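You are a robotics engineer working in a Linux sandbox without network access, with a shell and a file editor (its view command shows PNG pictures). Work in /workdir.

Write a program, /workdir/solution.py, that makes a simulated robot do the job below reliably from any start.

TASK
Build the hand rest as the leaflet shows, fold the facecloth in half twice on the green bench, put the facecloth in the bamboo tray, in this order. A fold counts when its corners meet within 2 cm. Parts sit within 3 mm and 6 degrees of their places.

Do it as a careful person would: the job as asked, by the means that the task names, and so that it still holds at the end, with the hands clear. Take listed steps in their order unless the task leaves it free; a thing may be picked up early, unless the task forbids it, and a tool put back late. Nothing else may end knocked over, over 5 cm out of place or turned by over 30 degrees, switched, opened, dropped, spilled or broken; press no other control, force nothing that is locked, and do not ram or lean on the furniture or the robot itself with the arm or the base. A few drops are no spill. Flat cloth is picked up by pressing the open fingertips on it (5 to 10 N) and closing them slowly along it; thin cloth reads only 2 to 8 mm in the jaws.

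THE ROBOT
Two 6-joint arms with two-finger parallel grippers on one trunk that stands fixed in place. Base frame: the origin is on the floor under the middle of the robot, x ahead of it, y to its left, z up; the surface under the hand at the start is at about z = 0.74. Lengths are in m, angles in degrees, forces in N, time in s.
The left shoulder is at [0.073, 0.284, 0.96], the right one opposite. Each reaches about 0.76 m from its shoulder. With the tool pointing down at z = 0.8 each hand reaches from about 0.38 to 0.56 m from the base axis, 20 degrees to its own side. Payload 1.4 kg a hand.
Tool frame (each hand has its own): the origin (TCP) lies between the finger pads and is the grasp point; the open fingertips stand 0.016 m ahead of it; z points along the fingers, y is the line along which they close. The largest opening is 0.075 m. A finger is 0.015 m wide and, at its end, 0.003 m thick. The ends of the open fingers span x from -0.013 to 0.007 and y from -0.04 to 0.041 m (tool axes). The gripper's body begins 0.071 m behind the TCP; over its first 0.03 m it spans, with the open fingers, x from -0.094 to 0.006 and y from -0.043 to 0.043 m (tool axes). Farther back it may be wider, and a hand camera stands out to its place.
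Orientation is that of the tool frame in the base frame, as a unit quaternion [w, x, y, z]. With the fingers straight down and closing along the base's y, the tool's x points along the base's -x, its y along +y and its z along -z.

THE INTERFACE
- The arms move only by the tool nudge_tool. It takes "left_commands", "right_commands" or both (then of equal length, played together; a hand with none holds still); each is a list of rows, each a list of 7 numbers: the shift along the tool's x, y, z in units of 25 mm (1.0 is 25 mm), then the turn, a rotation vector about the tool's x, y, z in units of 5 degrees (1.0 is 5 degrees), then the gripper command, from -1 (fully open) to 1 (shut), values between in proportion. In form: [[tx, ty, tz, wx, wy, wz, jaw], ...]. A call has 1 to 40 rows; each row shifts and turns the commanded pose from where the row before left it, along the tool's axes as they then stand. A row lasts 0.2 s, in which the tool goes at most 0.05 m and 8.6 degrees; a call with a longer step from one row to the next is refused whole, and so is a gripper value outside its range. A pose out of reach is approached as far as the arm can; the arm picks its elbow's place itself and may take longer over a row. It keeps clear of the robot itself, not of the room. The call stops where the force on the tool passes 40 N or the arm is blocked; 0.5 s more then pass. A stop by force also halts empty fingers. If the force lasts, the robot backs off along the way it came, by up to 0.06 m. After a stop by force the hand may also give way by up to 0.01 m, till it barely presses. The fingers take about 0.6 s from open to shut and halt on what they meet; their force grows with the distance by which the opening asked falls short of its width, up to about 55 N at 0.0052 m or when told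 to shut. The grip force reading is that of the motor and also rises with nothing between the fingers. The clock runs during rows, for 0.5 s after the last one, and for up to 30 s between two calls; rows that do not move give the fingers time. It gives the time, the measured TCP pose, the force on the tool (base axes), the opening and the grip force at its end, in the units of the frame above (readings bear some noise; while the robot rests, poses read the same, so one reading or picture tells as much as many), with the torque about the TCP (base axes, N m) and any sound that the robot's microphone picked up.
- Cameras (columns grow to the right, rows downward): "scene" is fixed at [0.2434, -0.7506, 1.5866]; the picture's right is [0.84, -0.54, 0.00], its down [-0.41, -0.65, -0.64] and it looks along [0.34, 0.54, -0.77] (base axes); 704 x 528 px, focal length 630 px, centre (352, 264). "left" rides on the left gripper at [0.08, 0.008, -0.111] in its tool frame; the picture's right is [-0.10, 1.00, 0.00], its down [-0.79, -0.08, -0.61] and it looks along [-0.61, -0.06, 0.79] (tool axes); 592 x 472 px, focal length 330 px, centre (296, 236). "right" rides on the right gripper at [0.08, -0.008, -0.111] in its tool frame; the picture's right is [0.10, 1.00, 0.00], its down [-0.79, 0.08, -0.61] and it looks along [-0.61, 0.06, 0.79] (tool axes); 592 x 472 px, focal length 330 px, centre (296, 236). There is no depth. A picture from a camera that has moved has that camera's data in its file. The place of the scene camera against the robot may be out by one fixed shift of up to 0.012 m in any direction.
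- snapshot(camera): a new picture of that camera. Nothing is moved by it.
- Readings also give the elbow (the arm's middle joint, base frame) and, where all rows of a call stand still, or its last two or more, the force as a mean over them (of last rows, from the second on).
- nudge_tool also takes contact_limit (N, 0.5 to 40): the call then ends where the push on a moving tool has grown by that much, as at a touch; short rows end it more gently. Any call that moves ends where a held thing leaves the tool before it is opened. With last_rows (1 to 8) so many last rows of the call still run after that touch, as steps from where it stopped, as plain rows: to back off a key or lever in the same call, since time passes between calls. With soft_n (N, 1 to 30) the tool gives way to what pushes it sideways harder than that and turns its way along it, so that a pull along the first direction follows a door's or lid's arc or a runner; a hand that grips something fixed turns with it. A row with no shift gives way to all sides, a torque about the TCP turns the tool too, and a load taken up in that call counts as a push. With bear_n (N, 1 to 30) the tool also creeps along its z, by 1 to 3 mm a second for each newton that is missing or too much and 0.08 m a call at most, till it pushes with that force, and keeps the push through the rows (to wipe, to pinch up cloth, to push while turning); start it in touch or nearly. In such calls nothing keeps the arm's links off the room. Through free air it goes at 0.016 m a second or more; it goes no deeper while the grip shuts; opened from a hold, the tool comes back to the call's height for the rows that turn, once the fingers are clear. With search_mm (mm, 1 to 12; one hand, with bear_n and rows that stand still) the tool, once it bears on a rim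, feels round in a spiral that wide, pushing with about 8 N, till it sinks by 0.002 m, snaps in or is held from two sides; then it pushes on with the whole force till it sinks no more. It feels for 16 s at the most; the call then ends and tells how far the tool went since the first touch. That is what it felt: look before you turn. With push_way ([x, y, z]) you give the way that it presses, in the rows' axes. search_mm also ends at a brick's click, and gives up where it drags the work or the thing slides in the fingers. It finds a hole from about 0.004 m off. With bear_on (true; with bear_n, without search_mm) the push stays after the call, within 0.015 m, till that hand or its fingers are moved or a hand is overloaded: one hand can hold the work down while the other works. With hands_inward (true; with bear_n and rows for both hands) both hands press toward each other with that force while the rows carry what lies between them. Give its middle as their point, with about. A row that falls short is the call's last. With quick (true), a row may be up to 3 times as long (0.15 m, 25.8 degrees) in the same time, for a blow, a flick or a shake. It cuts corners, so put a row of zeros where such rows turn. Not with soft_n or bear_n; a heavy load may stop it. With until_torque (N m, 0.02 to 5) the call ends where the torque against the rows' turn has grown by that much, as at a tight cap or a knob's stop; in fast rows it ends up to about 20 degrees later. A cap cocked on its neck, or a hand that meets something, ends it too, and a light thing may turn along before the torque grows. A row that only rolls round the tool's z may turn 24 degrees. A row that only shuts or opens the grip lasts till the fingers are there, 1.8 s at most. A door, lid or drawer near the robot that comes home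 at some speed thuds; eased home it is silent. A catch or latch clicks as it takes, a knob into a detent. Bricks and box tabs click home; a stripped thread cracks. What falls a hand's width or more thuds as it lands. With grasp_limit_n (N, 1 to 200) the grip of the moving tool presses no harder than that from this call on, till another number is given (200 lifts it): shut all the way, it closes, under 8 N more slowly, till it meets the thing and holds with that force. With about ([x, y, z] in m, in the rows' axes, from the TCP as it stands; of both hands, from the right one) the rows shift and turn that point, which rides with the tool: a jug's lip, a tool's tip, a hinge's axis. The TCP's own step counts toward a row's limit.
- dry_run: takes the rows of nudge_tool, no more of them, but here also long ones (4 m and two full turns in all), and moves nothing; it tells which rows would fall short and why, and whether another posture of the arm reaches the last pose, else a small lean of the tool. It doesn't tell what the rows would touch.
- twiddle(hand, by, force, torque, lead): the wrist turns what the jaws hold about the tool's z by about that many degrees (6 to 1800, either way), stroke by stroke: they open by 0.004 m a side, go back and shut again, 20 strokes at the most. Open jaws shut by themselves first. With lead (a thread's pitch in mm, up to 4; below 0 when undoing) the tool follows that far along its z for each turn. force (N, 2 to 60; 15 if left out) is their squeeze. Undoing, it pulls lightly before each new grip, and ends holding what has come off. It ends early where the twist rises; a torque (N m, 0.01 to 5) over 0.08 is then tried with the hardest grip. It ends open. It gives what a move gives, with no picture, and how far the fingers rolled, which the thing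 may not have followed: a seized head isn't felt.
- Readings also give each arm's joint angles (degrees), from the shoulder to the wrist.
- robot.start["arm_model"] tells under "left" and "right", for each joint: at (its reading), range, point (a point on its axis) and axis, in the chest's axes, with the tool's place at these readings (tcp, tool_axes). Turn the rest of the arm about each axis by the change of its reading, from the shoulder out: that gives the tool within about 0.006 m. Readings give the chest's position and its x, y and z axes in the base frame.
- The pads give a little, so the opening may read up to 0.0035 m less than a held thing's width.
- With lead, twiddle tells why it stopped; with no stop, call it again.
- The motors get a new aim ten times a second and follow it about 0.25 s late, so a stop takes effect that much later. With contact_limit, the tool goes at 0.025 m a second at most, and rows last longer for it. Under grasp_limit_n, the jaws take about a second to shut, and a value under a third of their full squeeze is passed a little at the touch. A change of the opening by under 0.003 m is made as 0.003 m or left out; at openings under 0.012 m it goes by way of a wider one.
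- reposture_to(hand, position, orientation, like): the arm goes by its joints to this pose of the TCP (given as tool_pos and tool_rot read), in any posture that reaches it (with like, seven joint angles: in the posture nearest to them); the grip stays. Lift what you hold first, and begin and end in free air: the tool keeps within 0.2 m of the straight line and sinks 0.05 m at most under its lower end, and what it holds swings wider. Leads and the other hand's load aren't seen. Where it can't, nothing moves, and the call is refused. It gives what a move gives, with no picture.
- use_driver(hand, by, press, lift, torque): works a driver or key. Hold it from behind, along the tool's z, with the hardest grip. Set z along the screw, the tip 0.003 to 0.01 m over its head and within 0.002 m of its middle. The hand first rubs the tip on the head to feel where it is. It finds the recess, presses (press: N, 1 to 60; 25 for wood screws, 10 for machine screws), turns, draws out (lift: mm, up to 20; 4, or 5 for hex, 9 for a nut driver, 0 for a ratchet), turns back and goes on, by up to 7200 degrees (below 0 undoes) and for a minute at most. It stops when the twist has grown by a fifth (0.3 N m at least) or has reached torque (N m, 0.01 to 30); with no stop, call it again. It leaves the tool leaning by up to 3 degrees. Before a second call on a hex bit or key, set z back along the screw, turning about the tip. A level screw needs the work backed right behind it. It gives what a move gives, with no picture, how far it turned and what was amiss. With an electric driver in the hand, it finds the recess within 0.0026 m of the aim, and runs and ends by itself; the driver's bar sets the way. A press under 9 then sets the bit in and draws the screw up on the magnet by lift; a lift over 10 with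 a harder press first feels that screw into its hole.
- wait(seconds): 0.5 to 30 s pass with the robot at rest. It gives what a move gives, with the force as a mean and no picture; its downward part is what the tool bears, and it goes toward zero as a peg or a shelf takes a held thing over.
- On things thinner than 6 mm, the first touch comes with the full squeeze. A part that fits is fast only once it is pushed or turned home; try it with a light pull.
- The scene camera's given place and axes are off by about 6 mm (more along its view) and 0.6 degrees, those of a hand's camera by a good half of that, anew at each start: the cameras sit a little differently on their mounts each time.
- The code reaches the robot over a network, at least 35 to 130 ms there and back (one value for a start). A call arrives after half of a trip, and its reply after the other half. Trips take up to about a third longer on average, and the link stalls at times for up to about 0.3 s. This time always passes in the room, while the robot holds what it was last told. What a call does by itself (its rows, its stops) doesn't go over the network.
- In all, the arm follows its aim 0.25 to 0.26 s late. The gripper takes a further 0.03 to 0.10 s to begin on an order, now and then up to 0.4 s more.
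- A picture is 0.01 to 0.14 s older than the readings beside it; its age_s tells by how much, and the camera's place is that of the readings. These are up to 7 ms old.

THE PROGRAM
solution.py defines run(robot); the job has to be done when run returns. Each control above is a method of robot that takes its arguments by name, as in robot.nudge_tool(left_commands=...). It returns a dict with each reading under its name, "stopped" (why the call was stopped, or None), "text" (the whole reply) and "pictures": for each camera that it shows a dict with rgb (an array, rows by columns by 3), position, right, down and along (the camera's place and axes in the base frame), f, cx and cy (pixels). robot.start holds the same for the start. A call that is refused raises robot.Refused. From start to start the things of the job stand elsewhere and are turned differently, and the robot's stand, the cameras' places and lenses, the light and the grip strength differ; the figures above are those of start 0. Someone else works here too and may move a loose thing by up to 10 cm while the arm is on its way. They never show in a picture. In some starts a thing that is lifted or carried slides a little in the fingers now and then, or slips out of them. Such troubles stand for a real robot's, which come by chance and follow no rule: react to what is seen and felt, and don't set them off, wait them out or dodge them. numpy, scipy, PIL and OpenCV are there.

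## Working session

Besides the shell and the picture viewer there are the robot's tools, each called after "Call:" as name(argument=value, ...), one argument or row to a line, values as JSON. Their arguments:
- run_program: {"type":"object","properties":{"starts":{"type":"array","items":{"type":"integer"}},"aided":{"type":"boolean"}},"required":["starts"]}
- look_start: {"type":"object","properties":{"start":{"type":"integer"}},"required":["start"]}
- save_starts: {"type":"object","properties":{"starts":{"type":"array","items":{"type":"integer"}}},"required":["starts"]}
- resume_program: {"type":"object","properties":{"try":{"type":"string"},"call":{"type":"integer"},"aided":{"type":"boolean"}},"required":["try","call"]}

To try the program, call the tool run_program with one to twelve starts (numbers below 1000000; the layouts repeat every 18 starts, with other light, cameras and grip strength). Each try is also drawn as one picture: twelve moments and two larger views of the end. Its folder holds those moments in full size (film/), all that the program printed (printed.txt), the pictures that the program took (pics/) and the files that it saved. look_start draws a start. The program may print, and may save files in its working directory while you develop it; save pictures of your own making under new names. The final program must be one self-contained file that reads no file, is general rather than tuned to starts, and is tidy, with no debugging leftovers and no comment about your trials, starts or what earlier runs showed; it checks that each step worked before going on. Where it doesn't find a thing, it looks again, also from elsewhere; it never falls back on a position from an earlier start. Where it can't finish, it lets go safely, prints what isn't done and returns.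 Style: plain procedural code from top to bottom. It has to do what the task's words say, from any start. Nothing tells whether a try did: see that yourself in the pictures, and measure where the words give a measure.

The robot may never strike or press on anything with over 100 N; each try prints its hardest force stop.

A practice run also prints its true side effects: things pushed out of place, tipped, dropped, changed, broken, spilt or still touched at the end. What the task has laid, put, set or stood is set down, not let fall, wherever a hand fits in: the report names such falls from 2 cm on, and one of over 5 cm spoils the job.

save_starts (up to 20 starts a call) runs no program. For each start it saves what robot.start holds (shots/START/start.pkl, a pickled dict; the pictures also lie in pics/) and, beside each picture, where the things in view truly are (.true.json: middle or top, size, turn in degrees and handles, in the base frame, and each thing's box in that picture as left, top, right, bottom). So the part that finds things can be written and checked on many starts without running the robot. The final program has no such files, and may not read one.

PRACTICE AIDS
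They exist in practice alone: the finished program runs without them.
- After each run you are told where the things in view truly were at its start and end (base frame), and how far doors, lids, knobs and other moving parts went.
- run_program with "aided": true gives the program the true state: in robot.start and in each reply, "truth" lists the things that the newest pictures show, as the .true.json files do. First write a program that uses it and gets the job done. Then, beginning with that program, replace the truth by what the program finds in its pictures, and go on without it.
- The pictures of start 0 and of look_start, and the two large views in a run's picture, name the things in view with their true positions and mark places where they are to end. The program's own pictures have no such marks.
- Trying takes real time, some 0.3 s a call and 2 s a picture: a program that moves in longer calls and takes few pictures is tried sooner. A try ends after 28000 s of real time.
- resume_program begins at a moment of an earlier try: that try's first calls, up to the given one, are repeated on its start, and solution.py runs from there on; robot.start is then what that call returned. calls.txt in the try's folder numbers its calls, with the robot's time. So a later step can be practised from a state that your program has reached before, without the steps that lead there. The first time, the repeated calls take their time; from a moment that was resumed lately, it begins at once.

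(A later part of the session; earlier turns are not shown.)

View /workdir/pics/a.png

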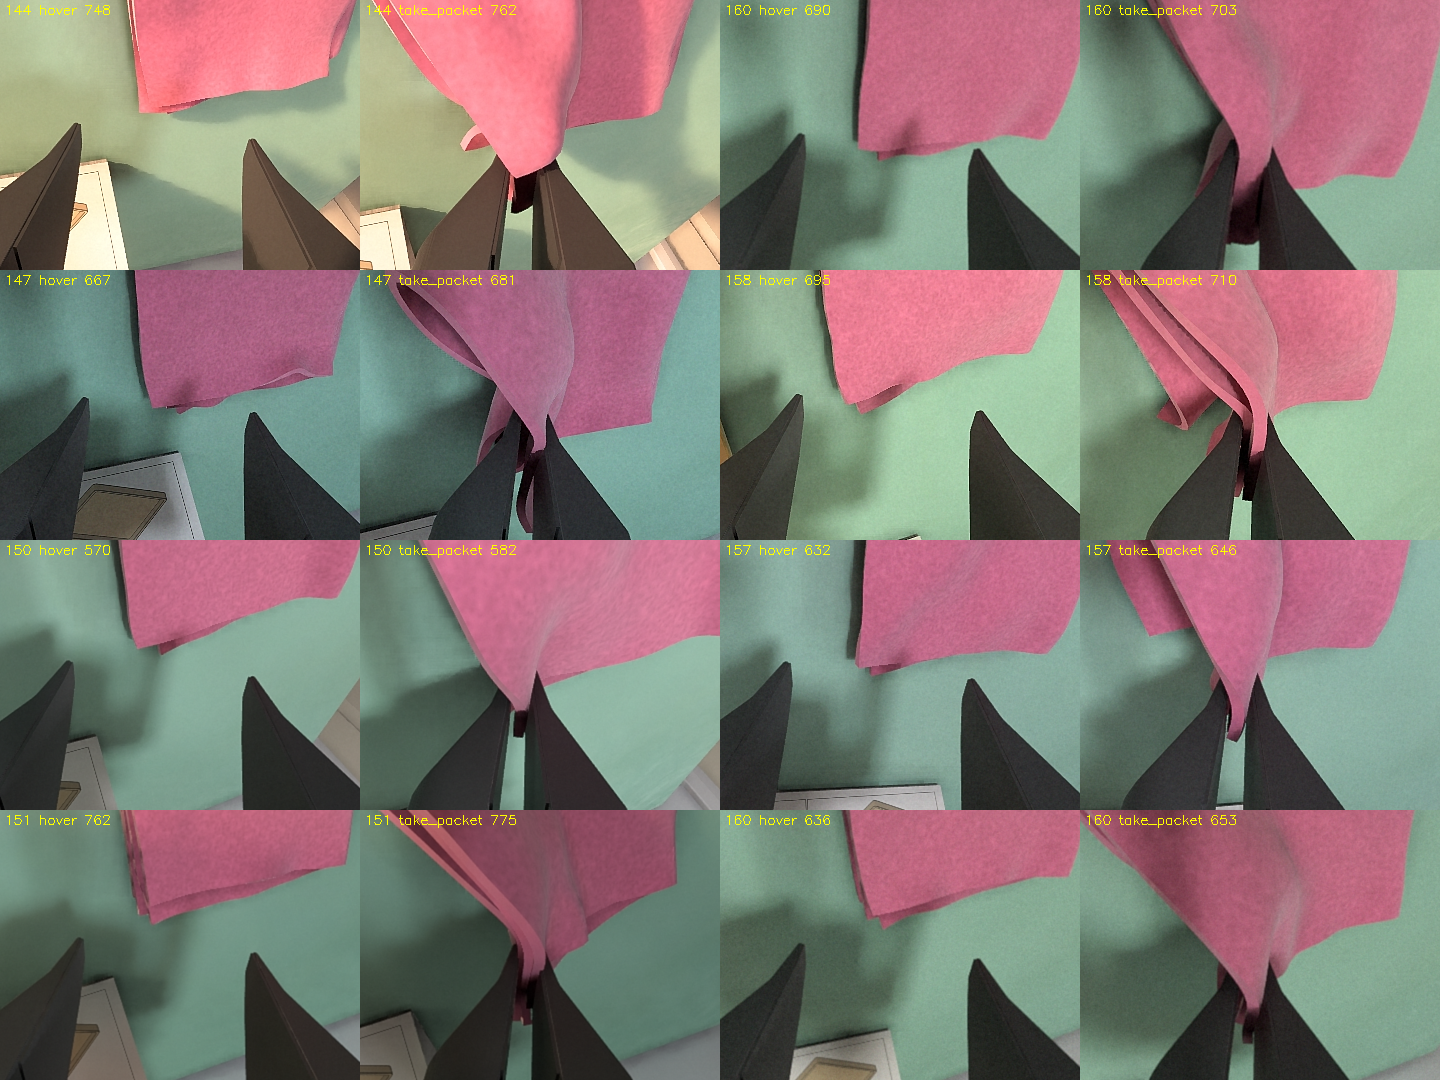

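```bash
cd /workdir; wc -l src/*.py; cat src/j_stow.py; cat src/k_job.py; cat src/z_dev.py
```

```text
   253 src/a_base.py
   217 src/b_edges.py
    51 src/c_things.py
   124 src/d_calib.py
   177 src/e_find.py
   145 src/f_reach.py
   336 src/g_build.py
   155 src/h_cloth.py
   570 src/i_handle.py
   225 src/i_then_fold.py
    84 src/j_stow.py
   138 src/k_job.py
   126 src/z_dev.py
  2601 total


# ---------------------------------------------------------------- the folded cloth into the tray

# The packet is held at its open side, this far from its corners. Its path: how far before the end and how high the hold is.
HOLD = 0.045
STOW_PATH = ((0.18, 0.22), (0.18, 0.184), (0.157, 0.152), (0.12, 0.12), (0.078, 0.083), (0.032, 0.045), (0, 0.018))


def well():
    return tray() @ frame(np.eye(3), [*WELL_MIDDLE, WELL_FLOOR])


def stops_for(G, twist, roll):
    """The way on and the stops that lay the hanging packet at G; twist: degrees from its ahead to the tool's heading."""
    onward = G[:3, :3] @ unit([0.16 - HOLD, -0.14, 0])
    attitude = heading_of(G[:3, 0]) + twist, 0, roll * np.sign(np.cos(np.radians(twist)))
    return onward, [(apply(G, [0.075 - HOLD, -0.058, z]) - s * onward, *attitude) for s, z in STOW_PATH]


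def plan_stow(hand, twist):
    """The best of the four ways for the packet to lie in the well: the way on and the stops."""
    plans = []
    for quarter in range(0, 360, 90):
        G = well() @ frame(turn(UP, quarter), 0)
        for roll in (12, 0, -12, -24):
            onward, stops = stops_for(G, twist, roll)
            poses = [leaning(hand, *stop) for stop in stops[1::2] + stops[-1:]]
            flaps = np.array([p + s * G[:3, 0] - 0.09 * UP for p, *_ in stops[:4] for s in (-0.1, -0.05, 0.05, 0.1)])
            cost = 0.3 * (12 - roll) + 1500 * max(0, 0.015 - gap_to(flaps, *rest_box()))
            cost += 15 * max(0, 5 - min(slack(hand, T) for T in poses)) + np.degrees(np.arccos(min(1, -poses[-1][2, 2]))) / 4
            cost += 3 * max(0, *[abs(wrap(heading - heading_of(p - S["arm"][hand]["base"]))) - 105 for p, heading, *_ in stops])
            poses.append(shifted(poses[-1], -0.02 * G[:3, 1]))
            cost += 3000 * max(0, 0.018 - min(gap_to(apply(T, gripper_points(0.04)), *rest_box()) for T in poses))
            plans.append((cost, onward, stops))
    log('  stow', [round(p[0]) for p in plans])  #dev
    return min(plans, key=lambda plan: plan[0])[1:]


def take_packet(hand, corners):
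    """Pinch the packet's open side and lift it a little; True if no layer stays behind."""
    ahead, left = axes_of(corners)
    for deeper in (0, -0.006, 0.006):
        off = seize(hand, corners[1] - HOLD * ahead, left, (0, 0), 10, dict(ALL_LAYERS, deeper=ALL_LAYERS["deeper"] + deeper))
        if off is None:
            return False
        cshow('pinched')  #dev
        low, edge = S["aim"][hand], corners[1] + off + np.outer(np.linspace(-0.02, 0.02, 9) - HOLD, ahead)
        move(hand, shifted(low, 0.025 * left + 0.045 * UP), speed=0.06)
        under_it = sample(chart(look(hand)), cells(np.vstack([edge + 0.012 * left, edge + 0.022 * left])), nearest=True)
        log('  UNDER', ''.join(map(str, under_it)), opening(hand), mm(off)[:2]); c = cshow('raised')  #dev
        if c and min(p[2] for p in c['own_corners']) > 0.757: return True  #dev
        if opening(hand) > ALL_LAYERS["least"] and (under_it == PINK).mean() < 0.3:
            return True
        move(hand, low, speed=0.06)
        let_go([hand], -left, 0.0)
    return False


def stow(hand, cloth):
    """Lift the packet, take it over and lay it out in the well; gives where it then lies."""
    corners = box_of(cloth)
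    ahead, left = axes_of(corners)
    if not take_packet(hand, corners):
        return cloth["middle"]
    onward, stops = plan_stow(hand, wrap(facing(hand) - heading_of(ahead)))
    if S.get('bench trial'): onward, stops = stops_for(frame(turn(UP, heading_of(ahead)), corners.mean(0) - 0.02 * ahead), wrap(facing(hand) - heading_of(ahead)), 12)  #dev
    start, end, base = tips(here(hand)), stops[0][0], S["arm"][hand]["base"]
    top = (start + 0.04 * (left - ahead)) * [1, 1, 0] + (BENCH_Z + 0.23) * UP
    top = top - max(0, np.linalg.norm((top - base)[:2]) - 0.48) * unit((top - base) * [1, 1, 0])
    over_rest = beyond(np.linspace(top, end, 20), *rest_box()).min() < 0.07
    twists = wrap(facing(hand) - heading_of(top - base)), wrap(stops[0][1] - heading_of(end - base))
    path = [(start + (top - start) * s, facing(hand)) for s in (0.33, 0.67, 1.0)]
    for s in np.linspace(0, 1, 7):
        p = top + s * (end - top)
        p[2] = BENCH_Z + 0.31 if over_rest else p[2]
        path.append((p, heading_of(p - base) + twists[0] + s * (twists[1] - twists[0]), 0, s * stops[0][3]))
    carry({hand: path}, 0.1)
    log('  lifted', opening(hand), over_rest); cshow('hang')  #dev
    carry({hand: stops}, 0.07)
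    log('  laid', opening(hand), mm(tips(here(hand)) - stops[-1][0])); cshow('laid'); snap('right', 'held')  #dev
    let_go([hand], onward, 0.0)
    if S.get('bench trial'): return corners.mean(0)  #dev
    return well()[:3, 3]


# ---------------------------------------------------------------- the job

# For the strip and the packet: the bounds of its length along the open side, of its width at the far end,
# and of the notches that a corner out of place leaves at the near and the far end of the open side.
BOUNDS = {1: np.array([[0.3, 0.316], [0.141, 0.153], [0, 0.016], [0, 0.0145]]),
          2: np.array([[0.151, 0.166], [0.146, 0.165], [0, 0.013], [0, 0.02]])}


def outline_error(cloth, folds):
    """By how much the outline departs from that of a cloth whose corners meet."""
    corners = box_of(cloth)
    x, y, _ = apply(inverse(frame(turn(UP, heading_of(axes_of(corners)[0])), corners[0])), cloth["outline"]).T

    def span(along, across, first):
        slices = [along[np.abs(across - at) < 0.002] for at in first + np.arange(0, 0.031, 0.0025)]
        return np.mean([np.ptp(part) if len(part) else 0.0 for part in slices])
    sizes = np.array([span(x, y, 0.018), span(y, x, x.max() - 0.055), *np.linalg.norm(cloth["outline"] - corners[:2, None], axis=2).min(1)])
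    low, high = BOUNDS[folds].T
    log('FIT', folds, mm(sizes[:3]), mm(sizes[3:]), mm([x.max(), y.max()]))  #dev
    return max(*(low - sizes), *(sizes - high), x.max() - high[0] - 0.005, y.max() - high[1] - 0.006)


def in_well(cloth):
    return beyond(cloth["outline"], well(), WELL_SIZE).max() < 0.012


def flatten(cloth):
    """Spread the cloth till it is ready to be folded: draw its corners out while that helps, then hang it and lay it out.
    One that will not spread is shaken out by a corner."""
    pulls, before = 0, 0.0
    for step in range(1, 31):
        cshow('state')  #dev
        corners = in_order(four_corners(cloth))
        flat, handy, growing = is_flat(cloth, corners), plan_pair(corners)[0] < 80, cloth["area"] > 1.03 * before
        before, pulls = cloth["area"], pulls + 1 + (not growing)
        if S['now']['t'] > S.get('until', 1e9) + 100: break  #dev
        if flat and handy:
            return cloth
        if step > 2 and squares()[1].min() > 700:
            raise Unfinished("the bench has no free place that both hands reach")
        if step % 11 == 0 and cloth["area"] < 0.8 * SIDE ** 2:
            where, pulls, before = shake_out(HANDS[step % 2], cloth), 0, 0.0
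        elif handy and np.linalg.norm(corners[0] - corners[3]) > np.clip(0.28 - 0.02 * pulls, 0.12, 0.21):
            where, pulls, before = hang_and_lay(corners), 0, 0.0
        elif growing and cloth["area"] < 0.9 * SIDE ** 2:
            where = stretch(cloth, corners)
        else:
            where = present(cloth, corners)
        cloth = survey(where)
    raise Unfinished("the facecloth would not lie flat")


def unfold(cloth):
    """Open a cloth that lies as a packet or as a strip."""
    for _ in range(3):
        if cloth["area"] < 0.42 * SIDE ** 2:
            cloth = survey(reopen(fetch(cloth, HANDS, dict(TOP_LAYER, above=4 * LAYER)), 4))
        elif outline_error(cloth, 1) < 0.03:
            cloth = survey(reopen(cloth, 2))
        else:
            break
        cshow('undone')  #dev
    return cloth


def fold_twice(cloth):
    """Fold the cloth and check each fold; one whose corners do not meet is opened and made anew."""
    for attempt in range(7):
        leeway = 0.001 * attempt
        if S['now']['t'] > S.get('until', 1e9): break  #dev
        cloth = survey(first_fold(flatten(unfold(cloth) if attempt else cloth)))
        cshow('folded')  #dev
        for _ in range(3):
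            if outline_error(cloth, 1) < leeway:
                cloth = survey(second_fold(cloth))
                cshow('folded')  #dev
        if S.get('trials') and S['now']['t'] > 620 and outline_error(cloth, 2) < 0.015: return cloth  #dev
        if outline_error(cloth, 2) < leeway:
            return cloth
    raise Unfinished("the folds did not come out right")


def put_in_tray(hand, cloth):
    for _ in range(4):
        cloth = fetch(cloth, [hand], ALL_LAYERS, HOLD)
        park(other(hand))
        overview(hand)
        cloth = survey(stow(hand, cloth))
        cshow('stowed'); log('OUT', mm([beyond(cloth["outline"], well(), WELL_SIZE).max()]))  #dev
        if outline_error(cloth, 2) > 0.03:
            raise Unfinished("the facecloth fell open")
        if in_well(cloth):
            return
    raise Unfinished("the facecloth does not lie in the well")


def clear_hands():
    """Set down whatever is held and take both hands out of the way."""
    set_down([hand for hand in HANDS if S["jaw"][hand] == 0 and 0.001 < opening(hand) < 0.015])
    for hand in HANDS:
        if S["jaw"][hand] == 0 and opening(hand) > 0.015:
            move(hand, shifted(S["aim"][hand], (BENCH_Z - tips(here(hand))[2]) * UP), speed=0.025, contact_limit=6)
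            set_jaws(hand, min(opening(hand) + 0.014, MAX_OPENING), 3)
            rise(hand, 0.06)
        park(hand)


def run(robot):
    begin(robot)
    dev_begin(robot)  #dev
    start_filter(robot.start)
    S.update(loose=[], glimpsed=[], mistaken=[], built={}, bamboo={}, bench=0, cloth=None)
    dev_group()  #dev
    to_do = ["build the hand rest", "fold the facecloth twice", "put the facecloth in the tray"]
    try:
        view = find_tray(robot.start)
        hand = view["hand"]
        note_parts(view)
        note_bench(chart(view))
        build_hand_rest(hand)
        to_do.pop(0)
        park(hand)
        meet_tray(other(hand))
        cloth = fold_twice(survey())
        to_do.pop(0)
        if S.get('trials'): cloth = bench_trials(hand, cloth)  #dev
        put_in_tray(hand, cloth)
        to_do.pop(0)
        log('RECHECK'); park(other(hand)); inspect(hand, [3, 4]); log('STANDS', sorted(S['built']))  #dev
    except (Unfinished, robot.Refused) as reason:
        print("Not done: %s (%s)." % (", ".join(to_do), reason))
        log('FAILED', reason)  #dev
    except Exception:  #dev
        import traceback; log('FAILED', traceback.format_exc()[-700:])  #dev
    clear_hands()
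    cshow('end')  #dev


# ---------------------------------------------------------------- dev only
import pickle, time, os
np.set_printoptions(precision=4, suppress=True, linewidth=200)
NAME = {'leg': 'brass leg', 'bridge': 'walnut bridge', 'cushion': 'wrist cushion'}

def truth(name, key='centre'):
    return [t for t in S.get('truth') or [] if t['name'] == NAME.get(name, name) and key in t]

def tframe(t): return frame(turn(UP, t['yaw']), t['centre'])

def log(*a):
    with open('log.txt', 'a') as f: print(f"[{S['now']['t']:6.1f}]", *a, file=f)

def slim(r): return {k: v for k, v in r.items() if k not in ('pictures', 'truth', 'arm_model')}

class Spy:
    def __init__(self, robot):
        self.r = robot; self.Refused = robot.Refused; self.start = robot.start; self.n = 0
        if 'arm_model' not in self.start:
            self.start = dict(self.start, arm_model=pickle.load(open('/workdir/shots/0/start.pkl', 'rb'))['arm_model'])
    def snapshot(self, camera):
        r = self.r.snapshot(camera=camera); self.n += 1
        if 'truth' in r: S['truth'] = r['truth']
        import inspect as _inspect
        tag = S.pop('tag', None) or [f.function for f in _inspect.stack(0)[1:] if f.function not in ('look', 'snap', '<listcomp>', '<dictcomp>')][0]
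        keep = {k: S[k] for k in S if k not in ('robot', 'now', 'truth', 'arm', 'views')}
        p = dict(r['pictures'][camera]); p['rgb'] = np.asarray(p['rgb'], np.uint8)
        pickle.dump(dict(pic=p, cam=camera, tag=tag, truth=r.get('truth'), now=slim(S['now']), S=keep), open(f'snap_{self.n:03d}_{camera}_{tag}.pkl', 'wb'))
        return r
    def __getattr__(self, name):
        def call(**kw):
            r = getattr(self.r, name)(**kw)
            with open('calls.pkl', 'ab') as f: pickle.dump(dict(name=name, kw=kw, reply=slim(r), aim=dict(S['aim'])), f)
            return r
        return call

def snap(cam, tag=''):
    S['tag'] = tag
    return S['robot'].snapshot(camera=cam)['pictures'][cam]

def dev_begin(robot):
    spy = Spy(robot); begin(spy); S['truth'] = robot.start.get('truth')

def show(tag, hand):
    r = S['now']
    D = inverse(S['aim'][hand]) @ pose(hand)
    log(f"{tag:10s} {hand[0]} p={here(hand)[:3,3] if 'x' in S else pose(hand)[:3,3]} err={((pose(hand)[:3,3]-S['aim'][hand][:3,3])*1000).round(1)} rot={np.degrees(rotvec(D[:3,:3])).round(1)} F={r[hand+'_contact_force']} open={r[hand+'_opening']} ff={r[hand+'_finger_force']} stop={r['stopped']}")

def mm(x): return (np.array(x) * [1000, 1000, 1000, 57.3, 57.3, 57.3][:len(x)]).round(1)

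def in_tray(kind):
    t = truth('bamboo tray')
    if not t: return []
    T = tframe(t[0])
    return [(mm(apply(inverse(T), p['centre'])).tolist(), round(wrap(p['yaw'] - t[0]['yaw'], 180)), p.get('tilt')) for p in truth(kind)]

def off_truth(kind, T):
    t = truth('bamboo tray')
    if not t or not truth(kind): return ''
    mine = apply(inverse(tray()), T[:3, 3])
    return 'err ' + str(mm(min((mine - apply(inverse(tframe(t[0])), p['centre']) for p in truth(kind)), key=np.linalg.norm)))

def cloth():
    t = truth('facecloth')
    return t[0] if t else None

def cshow(tag, cam='scene'):
    if not S.get('truth'): return
    snap(cam, tag); c = cloth()
    if c:
        C = np.array(c['own_corners'])
        log('TRUTH', tag, 'open', c.get('lies_open'), 'top', c.get('top_z'), (C * 1000).round().astype(int).tolist(), 'sides', (np.linalg.norm(C - np.roll(C, -1, 0), axis=1) * 1000).round().astype(int).tolist(), {k: v for k, v in c.items() if k not in ('name', 'box', 'corners', 'centre', 'top_z', 'own_corners', 'lies_open')} or '')
    return c

def prepare(robot):
    dev_begin(robot); start_filter(S['robot'].start)
    S.update(loose=[], glimpsed=[], mistaken=[], built={}, bamboo={}, bench=0, cloth=None, pulls=0)
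    view = find_tray(S['robot'].start); note_parts(view); first = view['hand']
    note_bench(chart(view))
    park(first)
    meet_tray(other(first))
    return first

def log_cut(reply):
    import re
    why = re.findall(r'\(row \d+: ([^)]*)\)', reply['text'])[:1] or str(reply['stopped'])[:90]
    if 'force on the tool changed' not in str(why) and S.get('cut') != str(why)[:25] + str(int(reply['t'] / 8)):
        S['cut'] = str(why)[:25] + str(int(reply['t'] / 8)); log('  cut short:', why)

def revive(robot, folder, t=None):
    import glob
    dev_begin(robot)
    rs = [pickle.load(open(f, 'rb')) for f in sorted(glob.glob('/workdir/runs/' + folder + '/snap_*'))]
    r = [r for r in rs if r['now']['t'] <= S['now']['t'] + 0.3][-1]
    S.update(r['S']); S['truth'] = r['truth']

def vlog(*a):
    if S.get('verbose'): log(*a)

def next_params():
    L = open('/workdir/exp/queue.txt').read().splitlines()
    open('/workdir/exp/queue.txt', 'w').write('\n'.join(L[1:]))
    P = eval('dict(' + L[0] + ')'); revive(P.pop('robot', None) or S['pending'], P['src']); log('PARAMS', L[0])
    return P

def box_log(c):
    log('BOX', mm(np.linalg.norm(box_of(c) - np.roll(box_of(c), 1, 0), axis=1)[:2]), round(c['area'], 4))

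def dev_group():
    S['until'] = 800; S['trials'] = True

def bench_trials(hand, cloth):
    global HOLD
    variants = [(0.045, 21, 0.009), (0.06, 21, 0.009), (0.045, 27, 0.009)]
    k0 = int(abs(S['robot'].start['right_joint angles'][0]) * 10 + abs(S['x'][42]) * 1e4)
    for k in range(3):
        if S['now']['t'] > 930 or outline_error(cloth, 2) > 0.015: break
        HOLD, ALL_LAYERS['tilt'], ALL_LAYERS['deeper'] = variants[(k + k0) % 3]
        log('VARIANT', HOLD, ALL_LAYERS['tilt']); S['bench trial'] = True
        cloth = fetch(cloth, [hand], ALL_LAYERS, HOLD); park(other(hand))
        cloth = survey(stow(hand, cloth)); cshow('tried')
    S['bench trial'] = False
    HOLD, ALL_LAYERS['tilt'], ALL_LAYERS['deeper'] = variants[0]
    return cloth
```

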